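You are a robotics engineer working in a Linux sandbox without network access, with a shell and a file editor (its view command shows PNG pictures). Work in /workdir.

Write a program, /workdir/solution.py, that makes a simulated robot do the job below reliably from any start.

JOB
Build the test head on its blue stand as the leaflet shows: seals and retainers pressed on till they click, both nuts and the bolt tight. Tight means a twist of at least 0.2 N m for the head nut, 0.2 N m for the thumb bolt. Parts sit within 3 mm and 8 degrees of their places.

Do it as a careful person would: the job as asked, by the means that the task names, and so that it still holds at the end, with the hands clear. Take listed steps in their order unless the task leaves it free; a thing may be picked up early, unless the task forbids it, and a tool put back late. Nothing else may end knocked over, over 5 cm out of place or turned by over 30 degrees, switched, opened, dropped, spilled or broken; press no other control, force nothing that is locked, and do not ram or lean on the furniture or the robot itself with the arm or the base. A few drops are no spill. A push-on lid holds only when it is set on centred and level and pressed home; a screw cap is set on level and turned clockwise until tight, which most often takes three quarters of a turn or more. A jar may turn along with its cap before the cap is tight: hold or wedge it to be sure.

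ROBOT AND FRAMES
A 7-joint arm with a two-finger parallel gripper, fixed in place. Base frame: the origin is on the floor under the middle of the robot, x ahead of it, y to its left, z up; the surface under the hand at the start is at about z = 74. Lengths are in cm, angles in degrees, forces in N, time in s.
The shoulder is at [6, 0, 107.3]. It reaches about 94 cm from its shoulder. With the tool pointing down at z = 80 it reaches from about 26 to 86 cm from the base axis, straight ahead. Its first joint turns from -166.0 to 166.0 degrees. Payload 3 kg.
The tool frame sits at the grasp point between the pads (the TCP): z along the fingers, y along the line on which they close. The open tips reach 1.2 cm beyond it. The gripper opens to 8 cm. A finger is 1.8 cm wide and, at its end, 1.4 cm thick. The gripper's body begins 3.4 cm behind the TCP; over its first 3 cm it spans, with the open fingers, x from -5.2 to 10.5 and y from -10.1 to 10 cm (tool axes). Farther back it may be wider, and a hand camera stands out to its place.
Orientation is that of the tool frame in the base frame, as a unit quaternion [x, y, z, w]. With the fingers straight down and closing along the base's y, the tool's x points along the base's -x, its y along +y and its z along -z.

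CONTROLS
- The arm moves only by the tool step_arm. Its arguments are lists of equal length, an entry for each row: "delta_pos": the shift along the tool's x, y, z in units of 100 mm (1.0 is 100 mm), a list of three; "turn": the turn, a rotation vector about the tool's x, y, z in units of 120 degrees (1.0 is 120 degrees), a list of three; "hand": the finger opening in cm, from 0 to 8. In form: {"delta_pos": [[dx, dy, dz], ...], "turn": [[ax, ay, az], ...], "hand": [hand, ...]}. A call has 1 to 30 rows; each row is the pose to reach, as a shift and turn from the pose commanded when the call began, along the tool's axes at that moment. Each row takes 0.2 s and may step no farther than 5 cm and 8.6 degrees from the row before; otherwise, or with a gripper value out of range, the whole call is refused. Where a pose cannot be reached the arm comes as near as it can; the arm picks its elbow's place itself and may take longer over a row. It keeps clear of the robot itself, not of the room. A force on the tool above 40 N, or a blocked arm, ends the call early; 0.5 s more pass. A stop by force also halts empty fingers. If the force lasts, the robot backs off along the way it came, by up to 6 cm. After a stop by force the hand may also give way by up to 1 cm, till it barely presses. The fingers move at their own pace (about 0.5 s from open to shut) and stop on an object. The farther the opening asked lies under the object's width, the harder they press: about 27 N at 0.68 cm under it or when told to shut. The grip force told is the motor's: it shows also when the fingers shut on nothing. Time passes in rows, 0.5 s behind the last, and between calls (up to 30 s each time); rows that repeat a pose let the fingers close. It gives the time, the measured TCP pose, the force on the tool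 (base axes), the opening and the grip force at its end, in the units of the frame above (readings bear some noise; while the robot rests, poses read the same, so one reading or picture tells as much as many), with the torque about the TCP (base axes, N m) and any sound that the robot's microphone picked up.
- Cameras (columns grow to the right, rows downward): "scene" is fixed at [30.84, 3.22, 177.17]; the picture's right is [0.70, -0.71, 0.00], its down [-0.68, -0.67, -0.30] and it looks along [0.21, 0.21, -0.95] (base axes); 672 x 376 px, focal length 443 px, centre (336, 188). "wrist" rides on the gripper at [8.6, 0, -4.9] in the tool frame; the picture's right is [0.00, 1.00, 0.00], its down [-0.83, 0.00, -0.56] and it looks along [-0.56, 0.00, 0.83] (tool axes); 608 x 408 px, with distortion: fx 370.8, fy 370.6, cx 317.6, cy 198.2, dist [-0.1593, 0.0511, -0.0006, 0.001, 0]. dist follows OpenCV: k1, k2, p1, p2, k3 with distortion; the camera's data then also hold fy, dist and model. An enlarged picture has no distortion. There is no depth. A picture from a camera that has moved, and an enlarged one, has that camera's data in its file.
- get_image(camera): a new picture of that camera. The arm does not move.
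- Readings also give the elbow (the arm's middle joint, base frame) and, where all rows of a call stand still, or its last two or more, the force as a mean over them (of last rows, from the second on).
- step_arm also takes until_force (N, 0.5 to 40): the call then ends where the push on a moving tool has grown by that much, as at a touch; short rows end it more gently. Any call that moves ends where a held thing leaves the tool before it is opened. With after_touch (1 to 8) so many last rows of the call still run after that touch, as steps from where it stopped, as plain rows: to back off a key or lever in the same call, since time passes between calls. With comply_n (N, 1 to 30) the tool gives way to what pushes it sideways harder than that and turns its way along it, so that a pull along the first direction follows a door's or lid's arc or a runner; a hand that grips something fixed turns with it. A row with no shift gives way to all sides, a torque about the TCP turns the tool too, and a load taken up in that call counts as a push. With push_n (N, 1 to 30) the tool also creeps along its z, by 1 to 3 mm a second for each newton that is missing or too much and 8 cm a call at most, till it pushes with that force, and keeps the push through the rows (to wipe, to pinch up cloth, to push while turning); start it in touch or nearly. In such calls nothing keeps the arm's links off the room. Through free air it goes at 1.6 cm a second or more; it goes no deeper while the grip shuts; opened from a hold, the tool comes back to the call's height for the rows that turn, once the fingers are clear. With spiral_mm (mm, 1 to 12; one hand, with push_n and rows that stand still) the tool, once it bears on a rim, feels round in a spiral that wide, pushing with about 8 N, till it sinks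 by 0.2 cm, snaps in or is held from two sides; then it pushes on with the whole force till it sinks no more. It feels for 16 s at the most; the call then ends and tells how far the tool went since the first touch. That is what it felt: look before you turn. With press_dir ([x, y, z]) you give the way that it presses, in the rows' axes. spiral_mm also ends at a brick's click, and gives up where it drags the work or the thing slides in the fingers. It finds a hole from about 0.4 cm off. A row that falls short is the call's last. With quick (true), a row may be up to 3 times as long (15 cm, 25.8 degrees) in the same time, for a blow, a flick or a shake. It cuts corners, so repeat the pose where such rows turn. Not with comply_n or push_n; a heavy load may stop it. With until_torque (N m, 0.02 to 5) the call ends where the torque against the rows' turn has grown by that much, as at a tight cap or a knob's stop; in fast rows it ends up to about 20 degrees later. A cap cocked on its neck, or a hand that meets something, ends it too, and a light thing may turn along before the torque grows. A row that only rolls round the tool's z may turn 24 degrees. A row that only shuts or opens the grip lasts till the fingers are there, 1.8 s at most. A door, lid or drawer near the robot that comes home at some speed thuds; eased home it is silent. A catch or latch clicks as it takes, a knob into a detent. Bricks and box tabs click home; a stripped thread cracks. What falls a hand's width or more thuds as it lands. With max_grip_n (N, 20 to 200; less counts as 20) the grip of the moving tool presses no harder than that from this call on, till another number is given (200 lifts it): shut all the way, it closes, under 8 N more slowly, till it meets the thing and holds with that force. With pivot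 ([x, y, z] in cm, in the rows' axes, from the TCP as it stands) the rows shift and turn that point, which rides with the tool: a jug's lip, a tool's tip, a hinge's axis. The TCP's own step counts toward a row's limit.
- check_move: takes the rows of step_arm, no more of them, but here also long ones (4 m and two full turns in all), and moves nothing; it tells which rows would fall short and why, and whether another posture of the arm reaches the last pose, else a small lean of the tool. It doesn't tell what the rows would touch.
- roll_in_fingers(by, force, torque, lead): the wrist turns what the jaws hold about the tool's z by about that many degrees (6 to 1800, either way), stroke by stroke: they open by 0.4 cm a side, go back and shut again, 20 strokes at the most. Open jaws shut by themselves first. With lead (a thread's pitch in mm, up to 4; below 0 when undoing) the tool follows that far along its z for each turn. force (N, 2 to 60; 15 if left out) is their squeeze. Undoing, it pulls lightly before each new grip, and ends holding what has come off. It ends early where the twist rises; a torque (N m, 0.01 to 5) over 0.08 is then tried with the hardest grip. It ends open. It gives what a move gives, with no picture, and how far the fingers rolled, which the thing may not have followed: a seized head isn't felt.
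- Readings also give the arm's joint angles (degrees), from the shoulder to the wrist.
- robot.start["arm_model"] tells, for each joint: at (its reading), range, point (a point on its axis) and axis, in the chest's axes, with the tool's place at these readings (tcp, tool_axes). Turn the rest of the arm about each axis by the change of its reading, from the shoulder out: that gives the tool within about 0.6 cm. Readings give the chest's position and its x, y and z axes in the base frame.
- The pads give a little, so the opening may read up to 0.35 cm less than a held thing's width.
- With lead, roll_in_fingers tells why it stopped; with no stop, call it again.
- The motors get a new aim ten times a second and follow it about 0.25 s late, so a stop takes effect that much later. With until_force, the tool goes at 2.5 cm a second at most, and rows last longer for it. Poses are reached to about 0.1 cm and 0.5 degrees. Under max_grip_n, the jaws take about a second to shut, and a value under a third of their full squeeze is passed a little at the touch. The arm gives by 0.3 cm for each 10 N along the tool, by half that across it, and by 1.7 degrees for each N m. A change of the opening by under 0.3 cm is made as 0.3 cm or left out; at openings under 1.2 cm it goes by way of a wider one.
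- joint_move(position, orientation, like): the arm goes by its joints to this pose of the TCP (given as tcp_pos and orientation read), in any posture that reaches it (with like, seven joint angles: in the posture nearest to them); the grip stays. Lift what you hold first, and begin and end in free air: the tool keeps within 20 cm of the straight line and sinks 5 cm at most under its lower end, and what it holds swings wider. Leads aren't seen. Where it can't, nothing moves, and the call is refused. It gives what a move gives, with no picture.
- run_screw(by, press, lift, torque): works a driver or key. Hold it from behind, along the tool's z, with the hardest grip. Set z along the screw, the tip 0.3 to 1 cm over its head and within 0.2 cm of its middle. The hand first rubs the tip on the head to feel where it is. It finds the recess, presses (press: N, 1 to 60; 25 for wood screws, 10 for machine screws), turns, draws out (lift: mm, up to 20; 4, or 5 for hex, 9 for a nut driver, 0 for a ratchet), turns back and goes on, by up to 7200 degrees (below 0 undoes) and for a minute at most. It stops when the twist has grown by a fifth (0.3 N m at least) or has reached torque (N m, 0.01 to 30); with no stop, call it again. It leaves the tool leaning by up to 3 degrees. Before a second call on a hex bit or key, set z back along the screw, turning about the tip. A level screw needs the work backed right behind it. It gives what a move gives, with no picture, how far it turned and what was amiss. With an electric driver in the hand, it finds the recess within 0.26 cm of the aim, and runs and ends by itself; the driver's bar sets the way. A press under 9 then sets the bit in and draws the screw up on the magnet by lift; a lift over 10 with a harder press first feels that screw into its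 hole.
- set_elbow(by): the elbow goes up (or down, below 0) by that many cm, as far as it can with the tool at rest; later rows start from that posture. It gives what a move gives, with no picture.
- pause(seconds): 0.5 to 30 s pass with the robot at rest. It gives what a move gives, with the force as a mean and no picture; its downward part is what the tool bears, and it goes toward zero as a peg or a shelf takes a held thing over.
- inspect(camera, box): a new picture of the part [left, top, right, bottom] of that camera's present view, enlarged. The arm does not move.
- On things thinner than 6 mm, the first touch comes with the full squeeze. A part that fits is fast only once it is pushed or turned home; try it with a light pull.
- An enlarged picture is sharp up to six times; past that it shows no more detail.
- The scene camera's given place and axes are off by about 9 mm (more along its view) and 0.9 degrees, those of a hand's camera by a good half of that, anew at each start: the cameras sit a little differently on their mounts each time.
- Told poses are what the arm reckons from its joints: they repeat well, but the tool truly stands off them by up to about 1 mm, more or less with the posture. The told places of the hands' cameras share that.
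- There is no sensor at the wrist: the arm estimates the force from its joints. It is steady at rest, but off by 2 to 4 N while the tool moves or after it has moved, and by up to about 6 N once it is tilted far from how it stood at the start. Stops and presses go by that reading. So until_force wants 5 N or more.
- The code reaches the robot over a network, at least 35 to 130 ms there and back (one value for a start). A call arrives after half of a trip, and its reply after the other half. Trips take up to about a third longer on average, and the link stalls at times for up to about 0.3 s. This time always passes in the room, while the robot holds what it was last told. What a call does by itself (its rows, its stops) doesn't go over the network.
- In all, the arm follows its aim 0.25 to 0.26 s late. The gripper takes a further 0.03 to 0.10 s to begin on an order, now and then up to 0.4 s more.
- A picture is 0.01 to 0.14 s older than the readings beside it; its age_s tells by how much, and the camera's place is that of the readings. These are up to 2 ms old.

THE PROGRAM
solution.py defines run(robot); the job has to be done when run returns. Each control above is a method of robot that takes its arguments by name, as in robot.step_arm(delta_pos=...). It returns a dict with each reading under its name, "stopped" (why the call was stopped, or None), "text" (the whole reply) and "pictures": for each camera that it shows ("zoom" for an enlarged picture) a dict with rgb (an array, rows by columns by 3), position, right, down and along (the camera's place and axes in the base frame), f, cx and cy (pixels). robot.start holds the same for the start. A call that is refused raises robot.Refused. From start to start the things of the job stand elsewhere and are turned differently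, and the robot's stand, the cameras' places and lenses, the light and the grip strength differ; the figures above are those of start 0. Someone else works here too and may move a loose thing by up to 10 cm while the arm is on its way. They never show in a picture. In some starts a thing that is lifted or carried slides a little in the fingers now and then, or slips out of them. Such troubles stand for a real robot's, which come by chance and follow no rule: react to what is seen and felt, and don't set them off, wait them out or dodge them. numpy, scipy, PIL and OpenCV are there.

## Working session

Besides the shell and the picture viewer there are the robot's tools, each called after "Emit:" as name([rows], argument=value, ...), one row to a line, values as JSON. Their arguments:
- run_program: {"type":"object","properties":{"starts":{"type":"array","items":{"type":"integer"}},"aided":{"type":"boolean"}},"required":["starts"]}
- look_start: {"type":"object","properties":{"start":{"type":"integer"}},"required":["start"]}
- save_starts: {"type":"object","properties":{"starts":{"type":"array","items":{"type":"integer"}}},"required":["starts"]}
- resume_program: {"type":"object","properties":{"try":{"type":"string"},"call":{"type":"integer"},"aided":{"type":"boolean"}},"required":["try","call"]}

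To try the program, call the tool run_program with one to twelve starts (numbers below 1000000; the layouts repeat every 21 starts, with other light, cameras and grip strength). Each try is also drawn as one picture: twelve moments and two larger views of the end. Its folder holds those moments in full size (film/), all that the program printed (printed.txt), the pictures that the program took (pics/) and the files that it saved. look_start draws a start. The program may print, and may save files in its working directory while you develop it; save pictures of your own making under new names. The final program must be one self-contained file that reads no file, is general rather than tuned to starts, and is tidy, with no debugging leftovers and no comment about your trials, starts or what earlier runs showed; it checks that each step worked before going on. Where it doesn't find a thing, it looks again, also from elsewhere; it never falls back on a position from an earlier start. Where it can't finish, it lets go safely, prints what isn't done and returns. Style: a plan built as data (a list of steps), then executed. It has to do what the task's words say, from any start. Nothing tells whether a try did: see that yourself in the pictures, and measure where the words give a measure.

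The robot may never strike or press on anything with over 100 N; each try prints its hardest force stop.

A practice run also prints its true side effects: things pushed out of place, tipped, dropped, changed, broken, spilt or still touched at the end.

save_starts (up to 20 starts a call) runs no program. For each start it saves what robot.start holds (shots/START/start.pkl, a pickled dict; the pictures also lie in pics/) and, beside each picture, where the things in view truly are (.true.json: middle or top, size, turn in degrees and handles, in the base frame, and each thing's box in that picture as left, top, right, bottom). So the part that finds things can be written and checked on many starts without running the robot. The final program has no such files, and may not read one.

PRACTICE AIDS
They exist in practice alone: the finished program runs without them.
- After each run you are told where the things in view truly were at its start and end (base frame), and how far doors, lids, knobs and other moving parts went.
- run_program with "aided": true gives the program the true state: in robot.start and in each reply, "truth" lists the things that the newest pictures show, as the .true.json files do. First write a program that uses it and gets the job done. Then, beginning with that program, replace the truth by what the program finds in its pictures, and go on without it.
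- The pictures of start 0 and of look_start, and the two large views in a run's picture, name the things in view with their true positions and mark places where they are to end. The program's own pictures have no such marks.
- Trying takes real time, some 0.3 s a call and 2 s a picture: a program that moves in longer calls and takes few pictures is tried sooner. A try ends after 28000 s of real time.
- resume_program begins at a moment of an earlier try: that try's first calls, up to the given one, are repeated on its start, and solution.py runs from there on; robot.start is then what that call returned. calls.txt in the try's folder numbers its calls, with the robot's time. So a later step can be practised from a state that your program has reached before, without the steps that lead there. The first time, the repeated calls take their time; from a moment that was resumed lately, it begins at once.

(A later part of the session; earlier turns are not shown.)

```bash
cd /workdir; cat src/f_scene.py src/g_eye.py src/h_parts_finding.py
```

```text
# ---------------------------------------------------------------- what stands where, and ways round it

class Scene:
    """The things on the bench, as far as they are known."""

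    def __init__(self):
        self.things = []
        self.stand = self.board = self.leaflet = None
        self.hue = None         # the bench's colour
        self.area = None        # an outline within which there is bench

    def add(self, kind, frame, loose=True):
        self.things.append(Thing(kind, frame, loose))
        return self.things[-1]

    def of(self, kind):
        return [thing for thing in self.things if thing.kind is kind]

    def floor(self, points):
        """The height of the level surface under each point."""
        height = np.full(points.shape[:-1], BENCH)
        for thing, decks in ((self.stand, [(0, 0, 10.4, 5.7, 1.35), (0, 0, 8.5, 3.6, PLATE)]),
                             (self.board, [(0, 0, 12.5, 11.5, 0.8)] + [(*at[:2], 0.7, 0.7, 1.5) for at in PEDESTALS])):
            if thing:
                x, y, _ = np.moveaxis(apply(inv(thing.pose), points), -1, 0)
                for mid_x, mid_y, half_x, half_y, top in decks:
                    height[(abs(x - mid_x) < half_x) & (abs(y - mid_y) < half_y)] = BENCH + top
        return height

    def screen(self, eye, point, radius, *skipped):
        """The things that may hide some of what lies within radius of the point."""
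        way, found = unit(eye - point), Shape()
        for thing in self.things:
            if thing not in skipped:
                skin = thing.skin - point
                ahead = skin @ way
                if (norm(skin - np.outer(ahead, way), axis=1)[ahead > -radius] < radius + 0.5).any():
                    found += thing.shape
        return found


class Obstacles:
    """Tells how far the hand keeps from a set of things and from the bench."""
    FAR = 2.5

    def __init__(self, scene, *skipped):
        self.floor = scene.floor
        self.skins = [thing.skin for thing in scene.things if thing not in skipped] + [-Z[None] * 100]
        self.lows = np.array([skin.min(0) for skin in self.skins]) - self.FAR
        self.highs = np.array([skin.max(0) for skin in self.skins]) + self.FAR

    def clearance(self, hand, tool):
        """The least distance of a shape of hulls, riding on the tool, from anything; FAR at most."""
        placed = hand.at(tool).solids
        corners = [apply(frame, solid.corners) for solid, frame in placed]
        every = np.concatenate(corners)
        least = min(self.FAR, (every[:, 2] - self.floor(every)).min())
        for (solid, frame), box in zip(placed, corners):
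            low, high = box.min(0), box.max(0)
            for index in np.flatnonzero(((high > self.lows) & (low < self.highs)).all(1)):
                skin = self.skins[index]
                near = skin[((skin > low - least) & (skin < high + least)).all(1)] if least > 0 else skin[:0]
                if len(near):
                    least = min(least, solid.distances(apply(inv(frame), near)).min())
        return least

    def along(self, hand, waypoints, enough=0.0):
        """The least clearance on the way through the waypoints; gives up once it is below enough."""
        least = self.clearance(hand, waypoints[0])
        for a, b in zip(waypoints, waypoints[1:]):
            length = norm(b[:3, 3] - a[:3, 3]) + norm(rotvec(b[:3, :3] @ a[:3, :3].T)) / 5
            count = int(length / 1.2) + 1
            for k in range(count):
                if least < enough:
                    return least
                least = min(least, self.clearance(hand, between(a, b, (k + 1) / count)))
        return least


class Mover:
    """Takes the hand, and what it holds, round the things of the scene."""

    def __init__(self, arm, scene):
        self.arm, self.scene = arm, scene

    def route(self, goal, hand, obstacles):
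        """Waypoints up, across and down to the goal, no higher than is needed; or None."""
        arm, start = self.arm, self.arm.tool
        needed = [min(0.6, obstacles.clearance(hand, end) - 0.12) for end in (start, goal)]
        lower, upper = sorted((start[2, 3], goal[2, 3]))
        heights = [(start[2, 3], goal[2, 3])] + [(max(start[2, 3], h), max(goal[2, 3], h)) for h in
                                                 np.r_[lower + 3:upper:4, upper + np.array([0, 2, 4, 7, 10, 14, 20, 27])]]
        for first, last in heights:
            ends = [shifted(start, Z * (first - start[2, 3])), shifted(goal, Z * (last - goal[2, 3]))]
            joints, room = arm.chain.solve(ends)
            if room[1] < 0:
                continue
            joints[0, 6] = arm.joints[6] + wrap(joints[0, 6] - arm.joints[6])
            shares = np.linspace(0, 1, int(abs(joints[1] - joints[0]).max() / 12) + 2)
            across = arm.chain.forward(joints[0] + np.outer(shares, joints[1] - joints[0]))[0]
            errors = offset(ends[0], across[0]), offset(ends[1], across[-1])
            across = [nudged(point, (1 - share) * errors[0] + share * errors[1]) for point, share in zip(across, shares)]
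            free = min(1.2, *[max(0.6, obstacles.clearance(hand, end)) - 0.12 for end in (start, goal)])
            free = free if (first, last) == heights[0] else 1.2
            if (obstacles.along(hand, across, free) >= free
                    and obstacles.along(hand, [start, ends[0]], needed[0]) >= needed[0]
                    and obstacles.along(hand, [ends[1], goal], needed[1]) >= needed[1]):
                return across, joints[1]
        return None

    def go(self, goal, load=None, opening=None):
        """Brings the tool to the goal; load is the thing in the fingers, with its pose in tool axes."""
        arm = self.arm
        opening = arm.opening if opening is None else opening
        hand = BODY + fingers(arm.gap)
        if load:
            hand += Shape((load.kind.shape.wrapping(), load.pose))
        elif abs(opening - arm.gap) > 0.2:
            hand += fingers(opening)
        obstacles = Obstacles(self.scene, load)
        found = self.route(goal, hand, obstacles)
        if not found:
            raise Trouble('there is no free way for the hand')
        across, posture = found
        arm.opening = opening
        stopped = arm.follow(across + [goal])['stopped']
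        abs(arm.joints - posture).max() > 20 and trace('   q', arm.joints, posture[[2, 4, 5]])
        if abs(arm.joints[2]) > 25 and not stopped and obstacles.clearance(hand, goal) > 1.2:
            arm.take_posture(goal)
        if stopped or norm(arm.tool[:3, 3] - goal[:3, 3]) > 1:
            raise Trouble(f'the hand did not get through ({stopped})')


# ---------------------------------------------------------------- the wrist camera

class Eye:
    """Takes pictures with the wrist camera and knows how that truly sits on its mount."""

    def __init__(self, arm, scene):
        self.arm, self.scene = arm, scene
        self.lens = arm.robot.start['pictures']['wrist']
        self.correction = np.eye(4)

    def aim(self, target, yaw, tilt, distance, share=0.0):
        """The tool pose that shows the target from that far, share of a focal length over the middle."""
        camera = pose(target, upright(yaw, tilt) @ MOUNT[:3, :3]) @ pose(-unit(Z - Y * share) * distance)
        return camera @ inv(MOUNT)

    def box(self, points):
        """The part of the camera's own picture that holds these points."""
        lens, size = self.lens, np.array(self.lens['rgb'].shape[1::-1])
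        if points is None:
            return [0, 0, *size.tolist()]
        seen = apply(inv(self.arm.tool @ MOUNT @ self.correction), points)
        flat = np.clip(seen[:, :2] / np.maximum(seen[:, 2:], 1), -1.2, 1.2)
        square = (flat ** 2).sum(1, keepdims=True)
        flat *= 1 + lens['dist'][0] * square + lens['dist'][1] * square ** 2
        pixels = np.clip(flat * lens['f'] + (lens['cx'], lens['cy']), 0, size)
        low, high = pixels.min(0), pixels.max(0)
        half = size / 2 * np.clip(((high - low + 6) / size).max(), 1 / 6, 1)
        middle = np.clip((low + high) / 2, half, size - half)
        return np.r_[middle - half, middle + half].round().astype(int).tolist()

    def view(self, points=None):
        """A new picture, enlarged as far as these points allow."""
        picture = self.arm.robot.inspect(camera='wrist', box=self.box(points))['pictures']['zoom']
        told = pose(picture['position'], true_axes(np.c_[picture['right'], picture['down'], picture['along']]))
        tool = told @ inv(MOUNT)
        hand = fingers(self.arm.gap).at(tool)
        centre = np.array([picture['cx'], picture['cy']]) - 0.5
        return View(picture['rgb'], picture['f'], centre, told @ self.correction, tool, hand, hand)

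    def place(self, view):
        """Gives an earlier picture the camera's pose as it is known now."""
        view.frame = view.tool @ MOUNT @ self.correction
        return view

    def calibrate(self, views, stand):
        """Finds the camera's pose on its mount, and the stand's, from pictures of the stand."""
        for reach in (0.5, 0.15, 0.08):
            sightings = []
            for view in map(self.place, views):
                start = view.seek(STAND, [stand.pose], 4 * reach, reach / 4)[0].pose
                fit = view.fit(STAND, start, stiffness(1, 2), reach=reach)
                if fit.score > 0.35:
                    spread_ = inv(fit.weight + stiffness(5, 10)) + inv(stiffness(0.04, 0.06))
                    sightings.append((view.tool @ MOUNT, inv(view.frame) @ fit.pose, np.linalg.cholesky(inv(spread_)).T))
            if len(sightings) < 3:
                raise Trouble('the stand is not seen clearly enough')
            level = pose((*stand.pose[:2, 3], BENCH), spin(Z * heading(stand.pose[:3, 0])))

            def residuals(steps):
                camera, where = nudged(np.eye(4), steps[:6]), nudged(level, steps[6:])
                errors = [root @ offset(told @ camera @ seen, where) for told, seen, root in sightings]
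                return np.r_[np.concatenate(errors), steps / (0.5, 0.5, 0.8, 0.01, 0.01, 0.01, 9, 9, 0.02, 5e-4, 5e-4, 1)]

            result = least_squares(residuals, np.zeros(12), loss='soft_l1', f_scale=2)
            self.correction, stand.pose = nudged(np.eye(4), result.x[:6]), nudged(level, result.x[6:])
        return result


# ---------------------------------------------------------------- telling parts in pictures

def colours(view):
    """Masks of the pixels of each colour that parts have."""
    if 'colours' not in view.maps:
        red, green, blue = np.moveaxis(view.tone, 2, 0)
        warm, yellow = red - green, green - blue
        view.maps['colours'] = {
            'green': (warm < -0.22) & (yellow > 0.08),
            'red': (warm > 0.4) & (yellow < 0.2 + 0.08 * warm),
            'orange': (warm > 0.36) & (yellow > 0.2 + 0.08 * warm),
            'brass': (abs(warm - 0.15) < 0.22) & (yellow > 0.45),
            'black': (green < np.percentile(green, 75) - 0.62) & (np.hypot(warm, yellow) < 0.25)}
        view.maps['colours']['steel'] = ~np.any(list(view.maps['colours'].values()), axis=0)
    return view.maps['colours']


def solid(mask, gap):
    """The outlines of a mask's patches, with gaps of so many pixels closed."""
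    disc = cv2.getStructuringElement(cv2.MORPH_ELLIPSE, (int(gap) | 1,) * 2)
    closed = cv2.morphologyEx(mask.astype(np.uint8), cv2.MORPH_CLOSE, disc)
    return cv2.findContours(closed, cv2.RETR_EXTERNAL, cv2.CHAIN_APPROX_NONE)[0]


def looks(view, kind, near):
    """The picture and the shape to fit; a spring's coils are painted over, which leaves a plain outline."""
    if kind is not SPRINGS:
        return view, kind.shape
    if 'painted' not in view.maps:
        outlines = solid(colours(view)['red'], min(1.1 / view.pixel_size(near), 90))
        view.maps['painted'] = replace(view, rgb=cv2.drawContours(view.rgb.copy(), outlines, -1, (200, 0, 0), -1))
    view.maps['painted'].screen = view.screen
    return view.maps['painted'], SPRING_OUTLINE


def strange(view, scene):
    """The mask of what stands on the bench and looks like neither bench nor board."""
    rows, columns = np.indices(view.tone.shape[:2])
    ground = view.on_level(np.stack([columns, rows], -1), BENCH + 0.5)
    hue, light = -np.diff(view.tone, axis=2), view.tone[..., 1]
    on_board = (abs(apply(inv(scene.board.pose), ground)[..., :2]) < (12.5, 11.5)).all(-1)
    plain = norm(hue - scene.hue, axis=2) < 0.12
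    if plain.sum() < 2000:
        return plain & False
    plain = norm(hue - np.median(hue[plain], 0), axis=2) < 0.075
    bench = [c for c in solid(cv2.erode(plain.astype(np.uint8), np.ones((5, 5))), 1) if cv2.contourArea(c) > 1500]
    if not bench:
        return plain & False
    inside = cv2.fillConvexPoly(np.zeros(plain.shape, np.uint8), cv2.convexHull(np.concatenate(bench)), 1) > 0
    if on_board.sum() > 200:
        near_board = cv2.dilate(on_board.astype(np.uint8), np.ones((7, 7))) > 0
        inner = cv2.erode(on_board.astype(np.uint8), np.ones((7, 7))) > 0
        plain = plain & ~inner | near_board & (norm(hue - np.median(hue[on_board], 0), axis=2) < 0.11)
    usual = cv2.medianBlur((light * 45).astype(np.uint8), 41) / 45
    return (~plain | (light > usual + 0.25) | (light < usual - 0.6)) & inside & (norm(ground[..., :2], axis=2) < 105)


def patches(view, mask, area):
    """The thickest point, on the bench, of each patch of at least this area (cm2) that is seen whole."""
    found = []
    for outline in solid(cv2.morphologyEx(mask.astype(np.uint8), cv2.MORPH_OPEN, np.ones((2, 2))), 3):
        depth = cv2.distanceTransform(cv2.drawContours(np.zeros(mask.shape, np.uint8), [outline], -1, 1, -1),
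                                      cv2.DIST_L2, 3)
        pixel = np.argwhere(depth > 0.85 * depth.max())[:, ::-1]
        pixel = pixel[norm(pixel - pixel.mean(0), axis=1).argmin()]
        point = view.on_level(pixel, BENCH + 1)
        size = view.pixel_size(point)
        if (depth > 0).sum() * size ** 2 > area and depth.max() * size > 0.27 and view.holds(pixel, 2 * depth.max()):
            found.append((depth.max(), point))
    return [point for _, point in sorted(found, key=lambda patch: -patch[0])]


def rests(kind):
    """The turns in which a part of this kind may lie."""
    turns = []
    for lean in kind.leans:
        count = 1 if kind.round and lean % 180 == 0 else int(np.clip(kind.size * 5, 12, 60))
        sides = (0,) if kind.round or not lean else (0, 180, 90, 270) if lean < 90 else (180,)
        turns += [spin(Z * yaw) @ spin(X * lean) @ spin(Z * side)
                  for yaw in np.arange(count) * 360 / count for side in sides]
    return turns


def settled(scene, view, kind, frame):
    """The pose moved along the line of sight till the part rests on what is under it."""
    skin = apply(frame, kind.shape.skin())
    skin = skin[np.argsort(skin[:, 2])[(np.linspace(0, 0.99, 250) ** 2 * len(skin)).astype(int)]]
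    way = unit(skin.mean(0) - view.eye)
    moves = np.outer(np.arange(-1.3, 1.3, 0.02), way / -way[2])
    points = skin + moves[:, None]
    gaps = (points[..., 2] - scene.floor(points)).min(1)
    touching = np.flatnonzero((gaps[:-1] >= 0) & (gaps[1:] < 0))
    return shifted(frame, moves[touching[0]]) if len(touching) else frame


def fit_resting(scene, view, kind, guesses, radius, tries=1):
    """The best fit of a part that rests near one of these poses."""
    grain = max(0.05, radius / 14, kind.size / 35 * (len(guesses) > 1))
    view, shape = looks(view, kind, guesses[0][:3, 3])
    best = Fit(guesses[0])
    for found in view.seek(shape, guesses, radius, grain, level=True)[:tries]:
        lean = angle(found.pose[:3, 2], Z)
        level = lean < 1 or lean > 179
        hold = stiffness((1, 1, 0.03), (0.2, 0.2, 10)) if level else stiffness((1, 1, 0.3), 12)
        fit = view.fit(shape, found.pose, hold, reach=max(2 * grain, 0.1 if level else 0.25))
        fit = view.fit(shape, settled(scene, view, kind, fit.pose), hold + stiffness((9, 9, 0.05), 90), reach=0.08)
        fit.parts = fit.score, view.explained(shape, fit.pose)
        fit.score = np.sqrt(fit.score * fit.parts[1])
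        best = fit if fit.score > best.score else best
    return best


def identify(scene, view, kind, point):
    """The best fit of a part of this kind, in any way it may lie, about where the point is seen."""
    guesses = []
    for turn in rests(kind):
        height = -((kind.shape.skin() - kind.middle) @ turn[2]).min()
        middle = view.on_level(view.project(point), scene.floor(point[None])[0] + height)
        guesses.append(pose(middle - turn @ kind.middle, turn))
    groups = [[g for g in guesses if abs(angle(g[:3, 2], Z) - lean) < 1] for lean in kind.leans]
    fits = [fit_resting(scene, view, kind, group, 0.25 + 0.5 * kind.size, 1 + (len(group) > 1)) for group in groups]
    return max(fits, key=lambda fit: fit.score)
```

```bash
cd /workdir; cat src/h_sight.py src/i_hand.py
```

```text
# ---------------------------------------------------------------- finding the fixtures

def standing(at, yaw):
    return pose((at[0], at[1], BENCH), spin(Z * yaw))


def on_bench(shift=3.0, turn=10.0):
    """The hold of a thing that stands level: it may only slide and turn."""
    return stiffness((shift, shift, 0.02), (0.1, 0.1, turn))


def find_blue(view, shape, areas, yaws):
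    """The best fit of a blue fixture among the blue patches of a picture."""
    best = Fit(np.eye(4))
    for level in (0.15, 0.4, 0.65):
        blue = (view.tone[..., 2] - view.tone[..., 0] > level).astype(np.uint8)
        for contour in cv2.findContours(blue, cv2.RETR_EXTERNAL, cv2.CHAIN_APPROX_SIMPLE)[0]:
            middle, sides, turn = cv2.minAreaRect(view.on_level(contour[:, 0], BENCH + 1)[:, :2].astype(np.float32))
            if areas[0] < sides[0] * sides[1] < areas[1] and norm(middle) < 110:
                guesses = [standing(middle, yaw) for yaw in yaws(middle, turn + 90 * (sides[0] < sides[1]))]
                for found in view.seek(shape, guesses, 4, 0.35, level=True)[:1]:
                    fit = view.fit(shape, found.pose, stiffness((3, 3, 0.5), (0.5, 0.5, 10)), reach=0.6)
                    middle_seen = view.holds(view.project(fit.pose[:3, 3]), 40)
                    best = fit if middle_seen and fit.score > best.score else best
    return best


def around(points, margin):
    return (np.reshape(points, (-1, 1, 3)) + margin * np.r_[np.eye(3), -np.eye(3)]).reshape(-1, 3)


SEARCHES = (('orange', 2, [CARRIERS]), ('steel', 25, [HEADS]), ('red', 1.2, [SPRINGS]), ('green', 0.5, [SEALS]),
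            ('black', 1, [RETAINERS, EXHAUST, BOLTS]), ('brass', 0.8, [SEATS, NUTS]), ('steel', 0.3, [CAPS, INTAKE]))


class Sight:
    """Finds the fixtures and the parts."""

    def __init__(self, arm, scene, mover):
        self.arm, self.scene, self.mover, self.eye = arm, scene, mover, Eye(arm, scene)

    def look_from(self, camera, yaw, tilt):
        self.mover.go(pose(camera, upright(yaw, tilt) @ MOUNT[:3, :3]) @ inv(MOUNT))
        return self.eye.view()

    def find_stand(self):
        def facing_robot(middle, yaw):
            return [yaw + 180 * (abs(wrap(yaw + 90 - heading(middle))) > 90) + more for more in range(-9, 10, 3)]

        first = heading(self.arm.tool[:3, 3])
        for more in (0, -35, 35, -70, 70, -105, 105, -140, 140):
            yaw = np.clip(wrap(first + more), -150, 150)
            view = self.look_from(spin(Z * yaw) @ (50, 0, BENCH + 52), yaw, 18)
            fit = find_blue(view, STAND, (150, 380), facing_robot)
            trace('stand', fit.score, fit.pose[:3, 3], heading(fit.pose[:3, 0]))
            if fit.score > 0.55:
                at = standing(fit.pose[:3, 3], heading(fit.pose[:3, 0]))
                self.scene.stand = self.scene.add(Kind('stand', STAND), at, loose=False)
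                return
        raise Trouble('the stand is not to be seen')

    def find_leaflet(self, view):
        guesses = [self.scene.stand.pose @ pose(Y * 22, spin(Z * yaw)) for yaw in np.arange(-24, 25, 1.5)]
        fits = [view.fit(LEAFLET, view.seek(LEAFLET, [found.pose], 3, 0.3, level=True)[0].pose, on_bench(), reach=1)
                for x in (-10, 0, 10) for found in view.seek(LEAFLET, [shifted(g, g[:3, 0] * x) for g in guesses],
                                                             9, 0.6, level=True)[:2]]
        return max(fits, key=lambda fit: fit.score)

    def set_up(self):
        scene, eye = self.scene, self.eye
        self.find_stand()
        stand = scene.stand
        yaw = heading(stand.pose[:3, 1])
        wide = self.look_from(apply(stand.pose, (0, -6, 52)), yaw, 0)
        fit = self.find_leaflet(wide)
        trace('leaflet', fit.score, fit.pose[:3, 3], heading(fit.pose[:3, 0]))
        scene.leaflet = scene.add(Kind('leaflet', LEAFLET), fit.pose, loose=False)
        views = []
        for turn, tilt, distance in ((0, 22, 27), (-85, 0, 27), (0, -8, 30), (85, 0, 27), (160, 0, 27), (90, 25, 26)):
            self.mover.go(eye.aim(apply(stand.pose, Z * 3), yaw + turn, tilt, distance, 0.1))
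            views.append(eye.view(stand.skin))
        result = eye.calibrate(views, stand)
        trace('calibration', result.cost, len(result.fun), eye.correction[:3, 3], rotvec(eye.correction[:3, :3]), stand.pose[:3, 3], rotvec(stand.pose[:3, :3]))
        fit = self.find_leaflet(eye.place(wide))
        scene.leaflet.pose = fit.pose
        trace('leaflet', fit.score, fit.pose[:3, 3], heading(fit.pose[:3, 0]))
        rows, columns = np.indices(wide.tone.shape[:2])[:, ::4, ::4]
        near = norm(wide.on_level(np.stack([columns, rows], -1), BENCH) - stand.pose[:3, 3], axis=2) < 20
        scene.hue = np.median(-np.diff(wide.tone[::4, ::4][near & (wide.tone[::4, ::4, 0] > wide.tone[::4, ::4, 2])]), 0)
        self.find_board()

    def look_at(self, point, distance=38):
        """A whole picture from above the point, or as nearly above it as the arm reaches."""
        for tilt in (26, 18, 10, 0, -10, -20):
            tool = self.eye.aim(point, heading(point), tilt, distance, 0.12)
            if self.arm.chain.solve([tool])[1][0] > 3 and Obstacles(self.scene).clearance(BODY + fingers(OPEN), tool) > 2:
                self.mover.go(tool, opening=OPEN)
                return self.eye.view()
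        return None

    def find_board(self):
        scene = self.scene
        for place in ((28, 0, 0), (-28, 0, 0), (45, 5, 0), (0, 0, 0)):
            view = self.look_at(apply(scene.stand.pose, place), 44)
            if view:
                fit = find_blue(view, BOARD, (400, 900), lambda _, yaw: [yaw + a + b for a in (0, 90, 180, 270) for b in (-3, 0, 3)])
                fit = view.fit(BOARD, standing(fit.pose[:3, 3], heading(fit.pose[:3, 0])), on_bench(), reach=0.6)
                trace('board', fit.score, fit.pose[:3, 3], heading(fit.pose[:3, 0]))
                if fit.score > 0.45:
                    scene.board = scene.add(Kind('kitting board', BOARD), fit.pose, loose=False)
                    return
        raise Trouble('the kitting board is not to be seen')

    def known(self, view):
        """The mask of what the fingers and the known things take up in a picture."""
        mask = view.covered(view.hand.skin(), 0.3)
        for thing in self.scene.things:
            skin = apply(thing.pose, BOARD_PEGS.skin()) if thing is self.scene.board else thing.skin
            mask |= view.covered(skin, 0.9 if thing is self.scene.leaflet else 0.35)
        return mask

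    def close_view(self, points, margin, *skipped):
        view = self.eye.view(around(points, margin))
        middle = points.mean(0)
        view.screen = view.hand + self.scene.screen(view.eye, middle, norm(points - middle, axis=1).max() + margin, *skipped)
        return view

    def tell(self, view, point, kinds):
        """What part, of one of these kinds, is seen at the point; or None."""
        found, close = [], None
        for kind in kinds:
            if kind.size > 4:
                view.screen = view.hand + self.scene.screen(view.eye, point, kind.size)
                rough = identify(self.scene, view, kind, point)
                trace('   rough', kind.name, '%.2f' % rough.score)
                if rough.score < 0.38:
                    continue
                part = Thing(kind, rough.pose)
                fit = identify(self.scene, self.close_view(part.skin, 1), kind, part.middle)
            else:
                close = close or self.close_view(point[None], 2.6)
                fit = identify(self.scene, close, kind, point)
            found.append(Thing(kind, fit.pose, score=fit.score))
            trace('  ', kind.name, point[:2], '%.2f' % fit.score, 'lean %.0f' % found[-1].lean)
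            if fit.score > 0.68:
                break
        best = max(found, key=lambda part: part.score, default=None)
        return best if best and best.score > (0.45 if best.kind.size > 4 else 0.5) else None

    def scan(self, view):
        """Adds the parts that a whole picture shows and that are not known yet."""
        scene = self.scene
        unknown = strange(view, scene) & ~self.known(view)
        for colour, area, kinds in SEARCHES:
            tried = []
            while True:
                points = [point for point in patches(view, unknown & colours(view)[colour], area)
                          if all(norm(point - other) > 1 for other in tried)]
                if not points or len(tried) > 7:
                    break
                tried.append(points[0])
                part = self.tell(view, points[0], kinds)
                if part and all(norm(part.middle - other.middle) > 1 for other in scene.things):
                    scene.things.append(part)
                    unknown &= ~view.covered(part.skin, 0.4)

    def survey(self):
        for x, y in ((30, -6), (38, 14), (2, 12), (-30, 10), (-30, -8), (0, -8)):
            view = self.look_at(apply(self.scene.stand.pose, (x, y, 0)))
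            trace('view', x, y, view is not None)
            if view:
                self.scan(view)

    def measure(self, part, radius=0.8):
        """Looks at a resting part from where the hand is, and puts its pose right."""
        view = self.close_view(part.skin, radius, part)
        fit = fit_resting(self.scene, view, part.kind, [part.pose], radius)
        trace('measure', part.kind.name, '%.2f' % fit.score, fit.pose[:3, 3] - part.pose[:3, 3], 'lean %.1f' % angle(fit.pose[:3, 2], Z))
        if fit.score < 0.2:
            raise Lost(part)
        part.pose = fit.pose

    def measure_held(self, part, view):
        """Puts right how the part sits in the fingers; its pose is in tool axes."""
        expected = view.tool @ part.pose
        view, shape = looks(view, part.kind, expected[:3, 3])
        found = view.seek(shape, [expected], 0.35, 0.03)[0]
        hold = stiffness((0.2, 0.08, 0.12), (1, 2.5, 2), view.tool[:3, :3])
        fit = view.fit(shape, found.pose, hold, expected, reach=0.08)
        step = offset(inv(view.tool) @ fit.pose, part.pose)
        trace('held', part.kind.name, '%.2f' % fit.score, step[:3], np.degrees(step[3:]))
        part.pose = inv(view.tool) @ fit.pose
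        return fit


# ---------------------------------------------------------------- taking and setting down

class Job:
    def __init__(self, robot):
        self.arm, self.scene = Arm(robot), Scene()
        self.mover = Mover(self.arm, self.scene)
        self.sight = Sight(self.arm, self.scene, self.mover)
        self.held = None    # the part in the fingers, with its pose in tool axes

    def ranked(self, tools, costs=0.0):
        """Those of the tool poses that the arm reaches, each with a cost; the easiest first."""
        joints, room = self.arm.chain.solve(tools)
        costs = costs + abs(joints[:, 6]) / 150 + np.maximum(0, 15 - room) / 15
        return [(costs[i], i) for i in np.argsort(costs) if room[i] >= 1]

    def best_of(self, tools, hands, obstacles, way, costs=0.0):
        """The best of the tool poses, by reach and by clearance along the way (tool axes) to it; or None."""
        best = (np.inf, None, None)
        above = self.arm.chain.solve([tool @ way for tool in tools])[1]
        for cost, i in self.ranked(tools, costs):
            if cost > best[0]:
                break
            for extra, (opening, hand) in enumerate(hands if above[i] >= 0 else []):
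                free = obstacles.along(hand, [tools[i], tools[i] @ way], 0.08)
                total = cost + 0.5 * extra + 4 * max(0, 0.45 - free)
                if free >= 0.08 and total < best[0]:
                    best = (total, i, opening)
        return best[1:] if best[1] is not None else None

    def hands(self, width):
        return [(gap, BODY + fingers(gap)) for gap in (width + 1.0, width + 0.45)]

    def building_grasp(self, part):
        """A grasp from straight above with which the part can be built in: (tool, opening) or None."""
        kind, grip = part.kind, part.kind.grips[0]
        at = apply(part.pose, Z * (kind.tips + TIP) + (grip.a[0], grip.a[1], 0))
        yaws = np.arange(0, 360, 10) if kind.round else heading(part.pose[:3, 0]) + np.array([0, 180])
        tools = [pose(at, upright(yaw)) for yaw in yaws]
        found = self.best_of(tools, self.hands(grip.width), Obstacles(self.scene, part), pose(-Z * 5))
        return found and (tools[found[0]], found[1])

    def take(self, part, tool, opening, width):
        arm, scene = self.arm, self.scene
        self.mover.go(tool @ pose(-Z * 5), opening=opening)
        before = part.pose
        self.sight.measure(part)
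        tool = shifted(tool, part.pose[:3, 3] - before[:3, 3]) if part.kind.round else part.pose @ inv(before) @ tool
        arm.follow([tool @ pose(-Z * 1.5)], 2)
        reply = arm.follow([tool], 0.5, until_force=8)
        trace('at grasp', offset(arm.tool, tool)[:3], arm.force)
        reply = arm.grip(max(0, width - 1.0))
        trace('gripped', arm.gap, reply['grasp_force'], arm.force)
        scene.things.remove(part)
        part.pose = inv(arm.tool) @ part.pose
        self.held = part
        arm.follow([shifted(arm.tool, Z * 1), shifted(arm.tool, Z * 3)], 1)
        trace('lifted', arm.gap, arm.force)

    def carry(self, target, rise, bottom=0.0, release=0.5, costs=None, yaws=None):
        """Brings the held part to stand rise over the target."""
        part, scene = self.held, self.scene
        width = part.kind.grips[0].width
        yaws = np.arange(0, 360, 10) if part.kind.round else [0] if yaws is None else yaws
        tools = [target @ pose(Z * bottom, spin(Z * yaw)) @ inv(part.pose) for yaw in yaws]
        hands = [(width + release, BODY + fingers(width + release))]
        found = self.best_of(tools, hands, Obstacles(scene), pose(part.pose[:3, 2] * (rise - bottom)))
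        if not found:
            raise Trouble('no room for the hand')
        tool = tools[found[0]]
        trace('carry yaw', wrap(heading(tool[:3, 1]) - 90 - heading(scene.stand.pose[:3, 1])), 'free %.2f' % Obstacles(scene).clearance(hands[0][1], tool))
        self.mover.go(shifted(tool, Z * (rise - bottom)), part)

    def over(self, target):
        """The tool pose, turned as little as can be, at which the held part is at the target."""
        part, tool = self.held, self.arm.tool
        now = tool @ part.pose
        if part.kind.round:
            target = pose(target[:3, 3], swing(now[:3, 2], target[:3, 2]) @ now[:3, :3])
        return target @ inv(part.pose)

    def let_go(self, extra=0.6, loose=False):
        arm, part = self.arm, self.held
        part.pose, part.loose, self.held = arm.tool @ part.pose, loose, None
        self.scene.things.append(part)
        arm.grip(part.kind.grips[0].width + extra)
        return part
```

```bash
cd /workdir; for f in dev/devlib.py dev/mech.py dev/x5.py dev/x6.py dev/x8.py dev/x9.py dev/off.py dev/offjob.py dev/build.sh dev/lg.sh dev/mont.py; do echo "#### $f"; cat $f; done
```

```text
#### dev/devlib.py

import pickle, time, os, json
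from PIL import Image
np.set_printoptions(precision=2, suppress=True, linewidth=200)
LOG = dict(n=0, tag='v', truth=None, calls=0, time=0, name='')
def trace(*a):
    with open('log.txt', 'a') as f: print('[%d %.0f %s]' % (LOG['calls'], LOG['time'], LOG['name'][:3]), *a, file=f)
class Spy:
    """saves every picture with its camera data"""
    def __init__(s, robot, start=None): s._r = robot; s.start = {**(start or {}), **{k: v for k, v in robot.start.items() if not (start and k == 'pictures')}}; s.Refused = robot.Refused; s.last = s.start
    def __getattr__(s, name):
        f = getattr(s._r, name)
        def call(**kw):
            LOG['calls'] += 1
            r = f(**kw)
            if 'tcp_pos' in r:
                s.last = r; LOG['time'] = r['time']
                extra = {k: v for k, v in r.items() if v and k not in ('text', 'time', 'tcp_pos', 'orientation', 'wrist_force', 'moment', 'finger_gap', 'grasp_force', 'joint angles', 'elbow', 'chest position', 'chest axes', 'pictures', 'truth') and not k.startswith(('joints allow', 'stopped in', 'mean force', 'stops so'))}
                if 'stopped' in extra: extra['stopped'] = extra['stopped'].split(';')[0].replace('the force on the tool changed by as much as was asked', 'FORCE').replace('stopped in ', '')
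                lines = [l for l in r['text'].split('\n') if l.split(':')[0] not in r]
                if extra or lines: trace('   >>', name, extra, lines)
            if name == 'inspect':
                p = r['pictures']['zoom']; nm = '%03d_%s' % (LOG['n'], LOG['tag']); LOG['n'] += 1; LOG['truth'] = r.get('truth'); LOG.setdefault('all', []).extend(r.get('truth') or []); LOG['name'] = nm
                Image.fromarray(p['rgb']).save(nm + '.png', compress_level=1)
                d = {k: v for k, v in p.items() if k != 'rgb'}; d.update(truth=r.get('truth'), name=nm, gap=s.last['finger_gap'], box=kw['box'], q=s.last['joint angles'])
                if 'job' in LOG: d['state'] = state(LOG['job'])
                pickle.dump(d, open(nm + '.pkl', 'wb'))
            return r
        return call
def state(job):
    return dict(C=job.sight.eye.correction, hue=job.scene.hue, things=[(t.kind.name, t.pose, t.loose, t.score) for t in job.scene.things], calls=LOG['calls'], n=LOG['n'],
                held=(job.held.kind.name, job.held.pose) if job.held else None, opening=job.arm.opening, area=job.scene.area)
def restore(job, st):
    kinds = {k.name: k for k in KINDS}; kinds.update({'stand': Kind('stand', STAND), 'leaflet': Kind('leaflet', LEAFLET), 'kitting board': Kind('kitting board', BOARD)})
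    sc = job.scene; sc.things[:] = [Thing(kinds[n], p, l, s) for n, p, l, s in st['things']]; sc.hue = st['hue']; job.sight.eye.correction = st['C']; sc.area = st['area']
    for t in sc.things:
        if t.kind.name in ('stand', 'leaflet', 'kitting board'): setattr(sc, t.kind.name.split()[-1], t)
    job.held = Thing(kinds[st['held'][0]], st['held'][1]) if st['held'] else None; job.arm.opening = st['opening']
def save(job, name):
    job.arm.rows([np.eye(4)])
    pickle.dump(dict(state(job), start={k: v for k, v in job.arm.robot.start.items()}), open(name + '.pk', 'wb')); trace('SAVED', name, 'call', LOG['calls']); print('saved', name, LOG['calls'])
def begin(robot, path=None):
    st = pickle.load(open('/workdir/runs/' + path, 'rb')) if path else None
    job = Job(Spy(robot, st and st['start']))
    if st: restore(job, st); LOG['calls'] = st['calls']
    LOG['job'] = job
    return job
def truth_of(job, name):
    S = job.scene.stand.pose
    return [(np.round(apply(inv(S), t['centre']), 2).tolist(), t['tilt']) for t in LOG['truth'] or [] if name in t['name'] and 'centre' in t and norm(apply(inv(S), t['centre'])[:2]) < 9]
#### dev/mech.py
def fetch(job, kind, pick=None):
    LOG['tag'] = kind.name.replace(' ', '_')
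    parts = sorted([p for p in job.scene.of(kind) if p.loose], key=lambda p: p.lean + norm(p.pose[:2, 3]) / 10)
    for part in parts:
        g = job.building_grasp(part)
        if g: break
    job.take(part, *g, kind.grips[0].width); assert job.arm.gap > .3; return part
def look_both(job, base):
    part, sight = job.held, job.sight
    skin = apply(job.arm.tool @ part.pose, part.kind.shape.skin())
    v = sight.eye.view(np.r_[base.skin, skin]); v.screen = v.hand + part.kind.shape.at(v.tool @ part.pose) + job.scene.screen(v.eye, base.middle, 10, base, job.scene.stand)
    fit = v.fit(base.kind.shape, base.pose, stiffness(0.1, 0.15), reach=0.15); e = offset(fit.pose, base.pose)
    trace('base %.2f' % fit.score, e[:3], np.degrees(e[3:]))
    v = sight.eye.view(around(skin, .4)); sight.measure_held(part, v)
    return fit.pose
def rel(job, target): return apply(inv(target), (job.arm.tool @ job.held.pose)[:3, 3])
def afterlook(job, part, target, up=4):
    arm, sight = job.arm, job.sight
    arm.follow([shifted(arm.tool, Z * up)], 2)
    v = sight.close_view(part.skin, .5, part, job.scene.stand); vv, sh = looks(v, part.kind, part.middle)
    fit = vv.fit(sh, part.pose, stiffness(.3, 1), reach=.2)
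    trace('stands %.2f' % fit.score, apply(inv(target), fit.pose[:3, 3]), 'lean %.1f' % angle(fit.pose[:3, 2], Z), [(t['name'], t.get('foot_top_z'), t.get('tilt')) for t in LOG['truth'] or [] if NAMES.get(t['name']) is part.kind]); part.pose = fit.pose
NAMES={'bright intake valve':INTAKE,'black exhaust valve':EXHAUST,'cylinder head':HEADS,'head nut':NUTS,'spring seat':SEATS,'stem seal':SEALS,'valve spring':SPRINGS,'spring retainer':RETAINERS,'lash cap':CAPS,'rocker carrier':CARRIERS,'thumb bolt':BOLTS}
def weigh(job):
    r = job.arm.rows([np.eye(4)] * 3); trace('mean', r.get('mean force'), job.arm.moment)
def patch(job, start):
    """upright parts that the survey missed, from the saved truth"""
    import glob
    ts = [t for f in glob.glob(f'/workdir/shots/{start}/pics/*.true.json') for t in (lambda d: d if isinstance(d, list) else d['things'])(json.load(open(f)))] + LOG.get('all', [])
    for t in ts:
        k = NAMES.get(t['name'])
        if k and 'centre' in t and k.round and k is not BOLTS and not any(norm(p.middle - t['centre']) < 1.5 for p in job.scene.things):
            job.scene.add(k, pose((*t['centre'][:2], t['foot_top_z'][0]))); print('patched', k.name)
#### dev/x5.py
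def run(robot):
    job = begin(robot); arm, scene, sight = job.arm, job.scene, job.sight
    LOG['tag'] = 'setup'; sight.set_up(); LOG['tag'] = 'survey'; sight.survey()
    print({k.name: len(scene.of(k)) for k in KINDS if len(scene.of(k)) != k.count}); patch(job, 9); save(job, 'surveyed')
    for kind, at in zip((INTAKE, EXHAUST), STEMS):
        fetch(job, kind)
        local = pose(at + Z * (PLATE - POCKET))
        job.carry(scene.stand.pose @ local, 1.5)
        target = look_both(job, scene.stand) @ local
        arm.follow([job.over(shifted(target, Z * .8))], 1)
        arm.follow([job.over(shifted(target, -Z * .3))], .15, until_force=6)
        trace('down', rel(job, target), arm.force)
        afterlook(job, job.let_go(), target)
    save(job, 'valves')
    HEADS.tips = 2.8
    fetch(job, HEADS); weigh(job)
    local = pose(Z * PLATE)
    job.carry(scene.stand.pose @ local, 10.2, 3)
    target = look_both(job, scene.stand) @ local
    arm.follow([job.over(shifted(target, Z * 9.3))], 1); sight.eye.view(); weigh(job)
    save(job, 'headover')
    arm.follow([job.over(shifted(target, Z * 5))], .2, until_force=7); trace('down', rel(job, target), arm.force); sight.eye.view()
    arm.follow([job.over(shifted(target, Z * 0))], .2, until_force=7); trace('down', rel(job, target), arm.force); sight.eye.view()
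    part = job.let_go(); part.pose = target; afterlook(job, part, target)
    save(job, 'head')
#### dev/x6.py
def rolled(a, z=0): return pose(Z * z, spin(Z * a))
def run(robot):
    job = begin(robot, '019_start9/nutturned.pk'); arm, scene, sight = job.arm, job.scene, job.sight
    LOG['tag'] = 'nut'; nut = [n for n in scene.of(NUTS) if n.pose[2, 3] > 77][0]
    home = arm.tool @ rolled(-19)
    def yaw(): return rotvec((inv(home) @ arm.tool)[:3, :3])[2]
    def look():
        sight.close_view(nut.skin, .4, nut); trace([(t['foot_top_z'], t['yaw']) for t in LOG['truth'] if 'nut' in t['name']])
    def moments(n=4):
        ms = []
        for k in range(n): r = arm.note(arm.robot.pause(seconds=.5)); ms.append(arm.moment[2])
        return np.array(ms)
    for dz in (0, .3):
        arm.follow([home @ rolled(-19, dz)]); trace('open', moments())
        r = arm.grip(0); trace('shut', r['grasp_force'], arm.gap, moments())
        for k in range(6):
            r = arm.rows([rolled(1.5), rolled(3)]); trace('yaw %.1f' % yaw(), arm.moment[2], moments(3), arm.force, arm.gap, r['grasp_force'])
        arm.grip(3.05); look()
        for tq in (.15, .25, .35):
            arm.follow([home @ rolled(-19, dz)]); arm.grip(0); m = moments(2)
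            r = arm.rows([rolled(2 * k + 2) for k in range(18)], until_torque=tq); trace('until', tq, 'yaw %.1f' % yaw(), m, moments(2)); arm.grip(3.05)
        look()
    arm.follow([home @ rolled(0, .3)])
    r = arm.note(arm.robot.roll_in_fingers(by=15, force=30, torque=.3, lead=1.25)); trace(r['text'], yaw()); look()
#### dev/x8.py
def put(job, kind, base, local, entry, bottom, over=.25, yaws=None):
    arm = job.arm
    fetch(job, kind)
    job.carry(base.pose @ local, entry + 1.0, bottom, yaws=yaws)
    target = look_both(job, base) @ local
    arm.follow([job.over(shifted(target, Z * (entry + .4)))], 1)
    r = arm.follow([job.over(shifted(target, Z * (bottom - over)))], .25, until_force=6)
    trace('down', rel(job, target), arm.force); job.sight.eye.view()
    return target
def press(job, part, top):
    arm = job.arm
    arm.follow([pose((*part.pose[:2, 3], part.pose[2, 3] + top + TIP + .5), arm.tool[:3, :3])], 1); arm.grip(.9)
    r = arm.follow([shifted(arm.tool, -Z * 1.5)], .15, until_force=6); z = lambda: '%.2f' % (arm.tool[2, 3] - TIP - BENCH)
    trace('touch', z(), arm.force)
    for n in (10, 18, 28):
        r = arm.rows([np.eye(4)] * 8, push_n=n); trace('push', n, z(), arm.force, arm.gap)
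def run(robot):
    job = begin(robot, '023_start9/seats.pk'); arm, scene, sight = job.arm, job.scene, job.sight
    head = scene.of(HEADS)[0]; SEALS.tips = .6
    for at in STEMS[:1]:
        t = put(job, SEALS, head, pose(at + Z * 4.33), 4.5, 0); p = job.let_go(); press(job, p, 1.05); afterlook(job, p, t, 4)
    save(job, 'seals')
    for at in STEMS:
        t = put(job, SPRINGS, head, pose(at + Z * 3.955), 4.9, 0); p = job.let_go(); afterlook(job, p, t, 4)
    save(job, 'springs')
    for at in STEMS:
        t = put(job, RETAINERS, head, pose(at + Z * 6.77), 2.0, 0); p = job.let_go(); press(job, p, 1.0); afterlook(job, p, t, 4)
    save(job, 'retainers')
    for at in STEMS:
        t = put(job, CAPS, head, pose(at + Z * 8.05), .7, 0); p = job.let_go(); afterlook(job, p, t, 4)
    save(job, 'caps')
    t = put(job, CARRIERS, head, pose(POST + Z * 3.6), 1.2, 0); p = job.let_go(); afterlook(job, p, t, 4)
    save(job, 'carrier')
#### dev/x9.py
def rolled(a, z=0): return pose(Z * z, spin(Z * a))
def run(robot):
    job = begin(robot, '027_start9/boltin.pk'); arm, scene, sight = job.arm, job.scene, job.sight
    car = scene.of(CARRIERS)[0]; p = scene.of(BOLTS)[0]; LOG['tag'] = 'bolt'; target = car.pose
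    home = pose((*p.pose[:2, 3], p.pose[2, 3] + 8.75 + TIP), upright(heading(target[:3, 3]) + 45))
    job.mover.go(shifted(home, Z * 4), opening=3.6); 
    def look():
        v = sight.close_view(apply(p.pose, Z * np.c_[[8, 10]]), 1.5, p); f = v.fit(BOLT, v.seek(BOLT, [p.pose], .3, .03)[0].pose, stiffness((.03, .03, .3), .1), p.pose, reach=.08); p.pose = f.pose
        trace('bolt', apply(inv(target), p.pose[:3, 3]), '%.2f' % f.score, arm.force, arm.moment, arm.gap, [(t['foot_top_z'], t['yaw']) for t in LOG['truth'] if 'bolt' in t['name']])
    look(); home[:2, 3] = p.pose[:2, 3]; arm.follow([home], 1)
    for k in range(22):
        home[2, 3] = p.pose[2, 3] + 8.85 + TIP
        a0 = rotvec((inv(home) @ arm.tool)[:3, :3])[2]
        arm.rows([inv(arm.tool) @ home @ rolled(a) for a in np.linspace(a0, -80, 9)], 3.3); arm.grip(0)
        r = arm.rows([rolled(20 * j + 20, .007 * j) for j in range(8)], until_torque=.35); trace(arm.moment, arm.force, arm.gap); arm.grip(3.3); look()
        if r['stopped']: break
    save(job, 'bolt')
    for k in range(3):
        arm.rows([rolled(-15), rolled(-30)], 3.3); arm.grip(0); ms = [arm.moment[2]]
        for j in range(8): arm.rows([rolled(1.5), rolled(3)]); ms.append(arm.moment[2])
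        trace(np.array(ms)); arm.grip(3.3); look()
#### dev/off.py
import sys, glob, pickle, time
from PIL import Image
for f in sorted(glob.glob('/workdir/src/*.py')): exec(compile(open(f).read(),f,'exec'))
np.set_printoptions(precision=3,suppress=True,linewidth=170)
def load(n):
    n=n[:-4] if n.endswith(('.pkl','.png')) else n
    d=pickle.load(open(n+'.pkl','rb')); d['rgb']=np.array(Image.open(n+'.png').convert('RGB'))
    U,_,V=np.linalg.svd(np.c_[d['right'],d['down'],d['along']]); d['told']=pose(d['position'],U@V); return d
def draw(v,shape,T,up=2,im=None,col=(255,0,255),spacing=3):
    if im is None: im=cv2.resize(v.rgb,None,fx=up,fy=up,interpolation=cv2.INTER_CUBIC)
    _,px,_=v.outline(shape,T,spacing)
    for u,w in ((px+.5)*up-.5).round().astype(int): im[w:w+1,u:u+1]=col; im[max(0,w-1):w+1,max(0,u-1):u+1]=col
    return im
def sheet(ims,out='/tmp/a.png',cols=2,scale=1):
    h=max(i.shape[0] for i in ims); w=max(i.shape[1] for i in ims)
    W=np.zeros((h*((len(ims)+cols-1)//cols),w*cols,3),np.uint8)
    for k,i in enumerate(ims): W[k//cols*h:k//cols*h+i.shape[0],k%cols*w:k%cols*w+i.shape[1]]=i
    if scale!=1: W=cv2.resize(W,None,fx=scale,fy=scale,interpolation=cv2.INTER_AREA)
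    Image.fromarray(W).save(out)
def rect(v,T,ex,ey,xr,yr,ppc=50,grid=1.):
    xs=np.arange(xr[0],xr[1],1/ppc); ys=np.arange(yr[1],yr[0],-1/ppc)
    P=apply(T,xs[None,:,None]*np.array(ex)+ys[:,None,None]*np.array(ey))
    im=cv2.remap(v.rgb,v.project(P).astype(np.float32),None,cv2.INTER_CUBIC); ov=im.copy()
    for x in np.arange(np.ceil(xr[0]/grid)*grid,xr[1],grid):
        u=int(round((x-xr[0])*ppc)); cv2.line(ov,(u,0),(u,im.shape[0]),(255,0,255),1); cv2.putText(im,f'{x:.3g}',(u+2,10),0,.35,(255,255,0))
    for y in np.arange(np.ceil(yr[0]/grid)*grid,yr[1],grid):
        w=int(round((yr[1]-y)*ppc)); cv2.line(ov,(0,w),(im.shape[1],w),(255,0,255),1); cv2.putText(im,f'{y:.3g}',(2,w-2),0,.35,(255,255,0))
    return cv2.addWeighted(im,.75,ov,.25,0)
def triang(ds,pxs,C=np.eye(4)):
    A=np.zeros((3,3));b=np.zeros(3);rs=[]
    for d,p in zip(ds,pxs):
        F=d['told']@C; r=unit(F[:3,:3]@[(p[0]+.5-d['cx'])/d['f'],(p[1]+.5-d['cy'])/d['f'],1]); M=np.eye(3)-np.outer(r,r); A+=M; b+=M@F[:3,3]
    return np.linalg.solve(A,b)
def bundle(make,par,free,ds,T0,C,fitC=False,reach=(.3,.15,.08,.05,.04),sig=(.03,.03),hold=None,verbose=True,psig=.3,screen=None,seek=0):
    """shape parameters, common pose, camera correction and per-view errors"""
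    par=dict(par); T=T0.copy(); E=[np.eye(4) for d in ds]; C=C.copy(); par0=dict(par); Tp=T0.copy()
    hold=stiffness(1,(0.01,0.01,5)) if hold is None else hold
    vs=[mkview(d) for d in ds]
    if seek:
        for i,(d,v) in enumerate(zip(ds,vs)):
            v.frame=d['told']@C
            E[i]=pose(v.seek(make(par),[T],seek,seek/15)[0].pose[:3,3]-T[:3,3])
    for rc in reach:
        sh=make(par); n=len(free)+12+6*len(ds); obs=[]
        alts=[make({**par,k:par[k]+1e-3}) for k in free]
        from scipy.spatial import cKDTree
        for i,(d,v) in enumerate(zip(ds,vs)):
            v.frame=d['told']@C
            if screen: v.screen=screen(d,C)
            Ti=nudged(T,offset(E[i],np.eye(4)))
            P,px,nm=v.outline(sh,Ti,4)
            if len(P)<5: continue
            span=max(3,rc/v.pixel_size(T[:3,3])); wh,w=v.crossings(px,nm,int(span)+1)
            S=v.slopes(P,px,nm,T[:3,3]); J=np.zeros((len(P),n)); step=4*v.pixel_size(Ti[:3,3])
            for k,al in enumerate(alts):
                Q=np.concatenate([apply(o,s.edges(apply(inv(o),v.eye),step)[0]) for s,o in al.at(Ti).solids])
                dist,idx=cKDTree(Q).query(P); J[:,k]=np.where(dist<.01,((Q[idx]-P)*S[:,:3]).sum(1)/1e-3,0)
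            m=len(free); J[:,m:m+6]=S; J[:,m+12+6*i:m+18+6*i]=S
            Sc=v.slopes(P,px,nm,v.eye); R=v.frame[:3,:3]
            J[:,m+6:m+9]=-Sc[:,:3]@R; J[:,m+9:m+12]=-Sc[:,3:]@R
            obs.append((J,wh,w,span))
        m=len(free); H0=np.zeros((n,n)); a=np.zeros(n)
        H0[:m,:m]=np.eye(m)/psig**2; a[:m]=[par[k]-par0[k] for k in free]
        H0[m:m+6,m:m+6]=hold; a[m:m+6]=offset(T,Tp)
        H0[m+6:m+12,m+6:m+12]=stiffness(1,1) if fitC else stiffness(1e-5,1e-5)
        for i in range(len(ds)):
            s=slice(m+12+6*i,m+18+6*i); H0[s,s]=stiffness(*sig); a[s]=offset(E[i],np.eye(4))
        x=np.zeros(n)
        for t in np.linspace(0,1,8):
            H=H0.copy(); g=-H0@a; sc=[]
            for J,wh,w,span in obs:
                bl=(span/2)**(1-t)*max(.9,span/5)**t
                r=w*np.exp(-.5*((wh-(J@x)[:,None])/bl)**2); sc.append(r.max(1).mean()); r/=r.sum(1,keepdims=True)+.15
                H+=(J.T*r.sum(1))@J*.3; g+=J.T@(r*wh).sum(1)*.3
            x=np.linalg.solve(H,g)
        for k,kk in enumerate(free): par[kk]+=x[k]
        T=nudged(T,x[m:m+6]); C=C@nudged(np.eye(4),x[m+6:m+12])
        E=[nudged(E[i],x[m+12+6*i:m+18+6*i]) for i in range(len(ds))]
    sd=np.sqrt(np.diag(inv(H)))
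    if verbose:
        print({k:f'{par[k]:.3f}~{s:.3f}' for k,s in zip(free,sd)}); print('T',T[:3,3],rotvec(T[:3,:3]),'C',C[:3,3],rotvec(C[:3,:3]),sd[m:m+12]); print('score',np.array(sc))
        print('E',np.array([e[:3,3] for e in E]).T)
    for d,v in zip(ds,vs): v.frame=d['told']@C
    return par,T,C,[(v,nudged(T,offset(e,np.eye(4)))) for v,e in zip(vs,E)]
def hexa(r,z0,z1,turn=0): 
    a=np.radians(turn+np.arange(6)*60); return Hull([(r*np.cos(t),r*np.sin(t),z) for t in a for z in (z0,z1)])

def mkview(d,C=np.eye(4)):
    tool=d['told']@inv(MOUNT); hand=fingers(d['gap']).at(tool)
    return View(d['rgb'],d['f'],np.array([d['cx'],d['cy']])-.5,d['told']@C,tool,hand,hand)
NAMES={'bright_intake_valve':INTAKE,'black_exhaust_valve':EXHAUST,'cylinder_head':HEADS,'head_nut':NUTS,'spring_seat':SEATS,'stem_seal':SEALS,'valve_spring':SPRINGS,'spring_retainer':RETAINERS,'lash_cap':CAPS,'rocker_carrier':CARRIERS,'thumb_bolt':BOLTS}
def crop(v,shape,T,size=300,skin=None):
    c=v.project(apply(T,shape.skin())); lo=np.maximum(0,c.min(0)-15).astype(int); hi=np.minimum(v.size,c.max(0)+15).astype(int)
    if (hi<=lo).any(): return np.zeros((10,10,3),np.uint8)
    up=min(size/(hi-lo)); im=draw(v,shape,T,up,spacing=4)
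    return im[int(lo[1]*up):int(hi[1]*up),int(lo[0]*up):int(hi[0]*up)].copy()
def label(im,t): cv2.putText(im,t,(2,12),0,.42,(255,255,0)); return im
#### dev/offjob.py
exec(open('/workdir/dev/off.py').read()); exec(open('/workdir/dev/devlib.py').read())
def trace(*a): print(*a)
class R:
    Refused=Exception
    def __init__(s,st): s.start=st
def offjob(p):
    st=pickle.load(open('/workdir/runs/'+p,'rb')); job=Job(R(st['start'])); restore(job,st); return job
#### dev/build.sh
#!/bin/bash
# build.sh [extra files]: concatenates the sources into solution.py
cd /workdir; cat src/*.py "$@" > solution.py; python3 -c "import solution"
#### dev/lg.sh
#!/bin/bash
cd /workdir; R=$(ls -d runs/* | tail -1); sed -n "/${1:-.}/,\$p" $R/log.txt | grep -v ">> step_arm {'mean force': [^,]*,[^,]*,[^,]*} \[\]" | sed -E "s/the commanded pose[^'\"]*//g; s/, 'stopped in row[^}]*//; s/np.float64\(([^)]*)\)/\1/g" | cut -c1-${2:-240}
#### dev/mont.py
import sys,glob
from PIL import Image, ImageDraw
def mont(files,out,cols=3,scale=1.0):
    ims=[Image.open(f).convert('RGB') for f in files]
    w=int(max(i.width for i in ims)*scale);h=int(max(i.height for i in ims)*scale)
    W=Image.new('RGB',(w*cols,h*((len(ims)+cols-1)//cols)))
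    for k,(i,f) in enumerate(zip(ims,files)):
        if scale!=1: i=i.resize((int(i.width*scale),int(i.height*scale)),Image.LANCZOS)
        ImageDraw.Draw(i).text((3,3),f.split('/')[-1],fill=(255,255,0))
        W.paste(i,((k%cols)*w,(k//cols)*h))
    W.save(out)
if __name__=='__main__':
    mont(sys.argv[4:],sys.argv[1],int(sys.argv[2]),float(sys.argv[3]))
```

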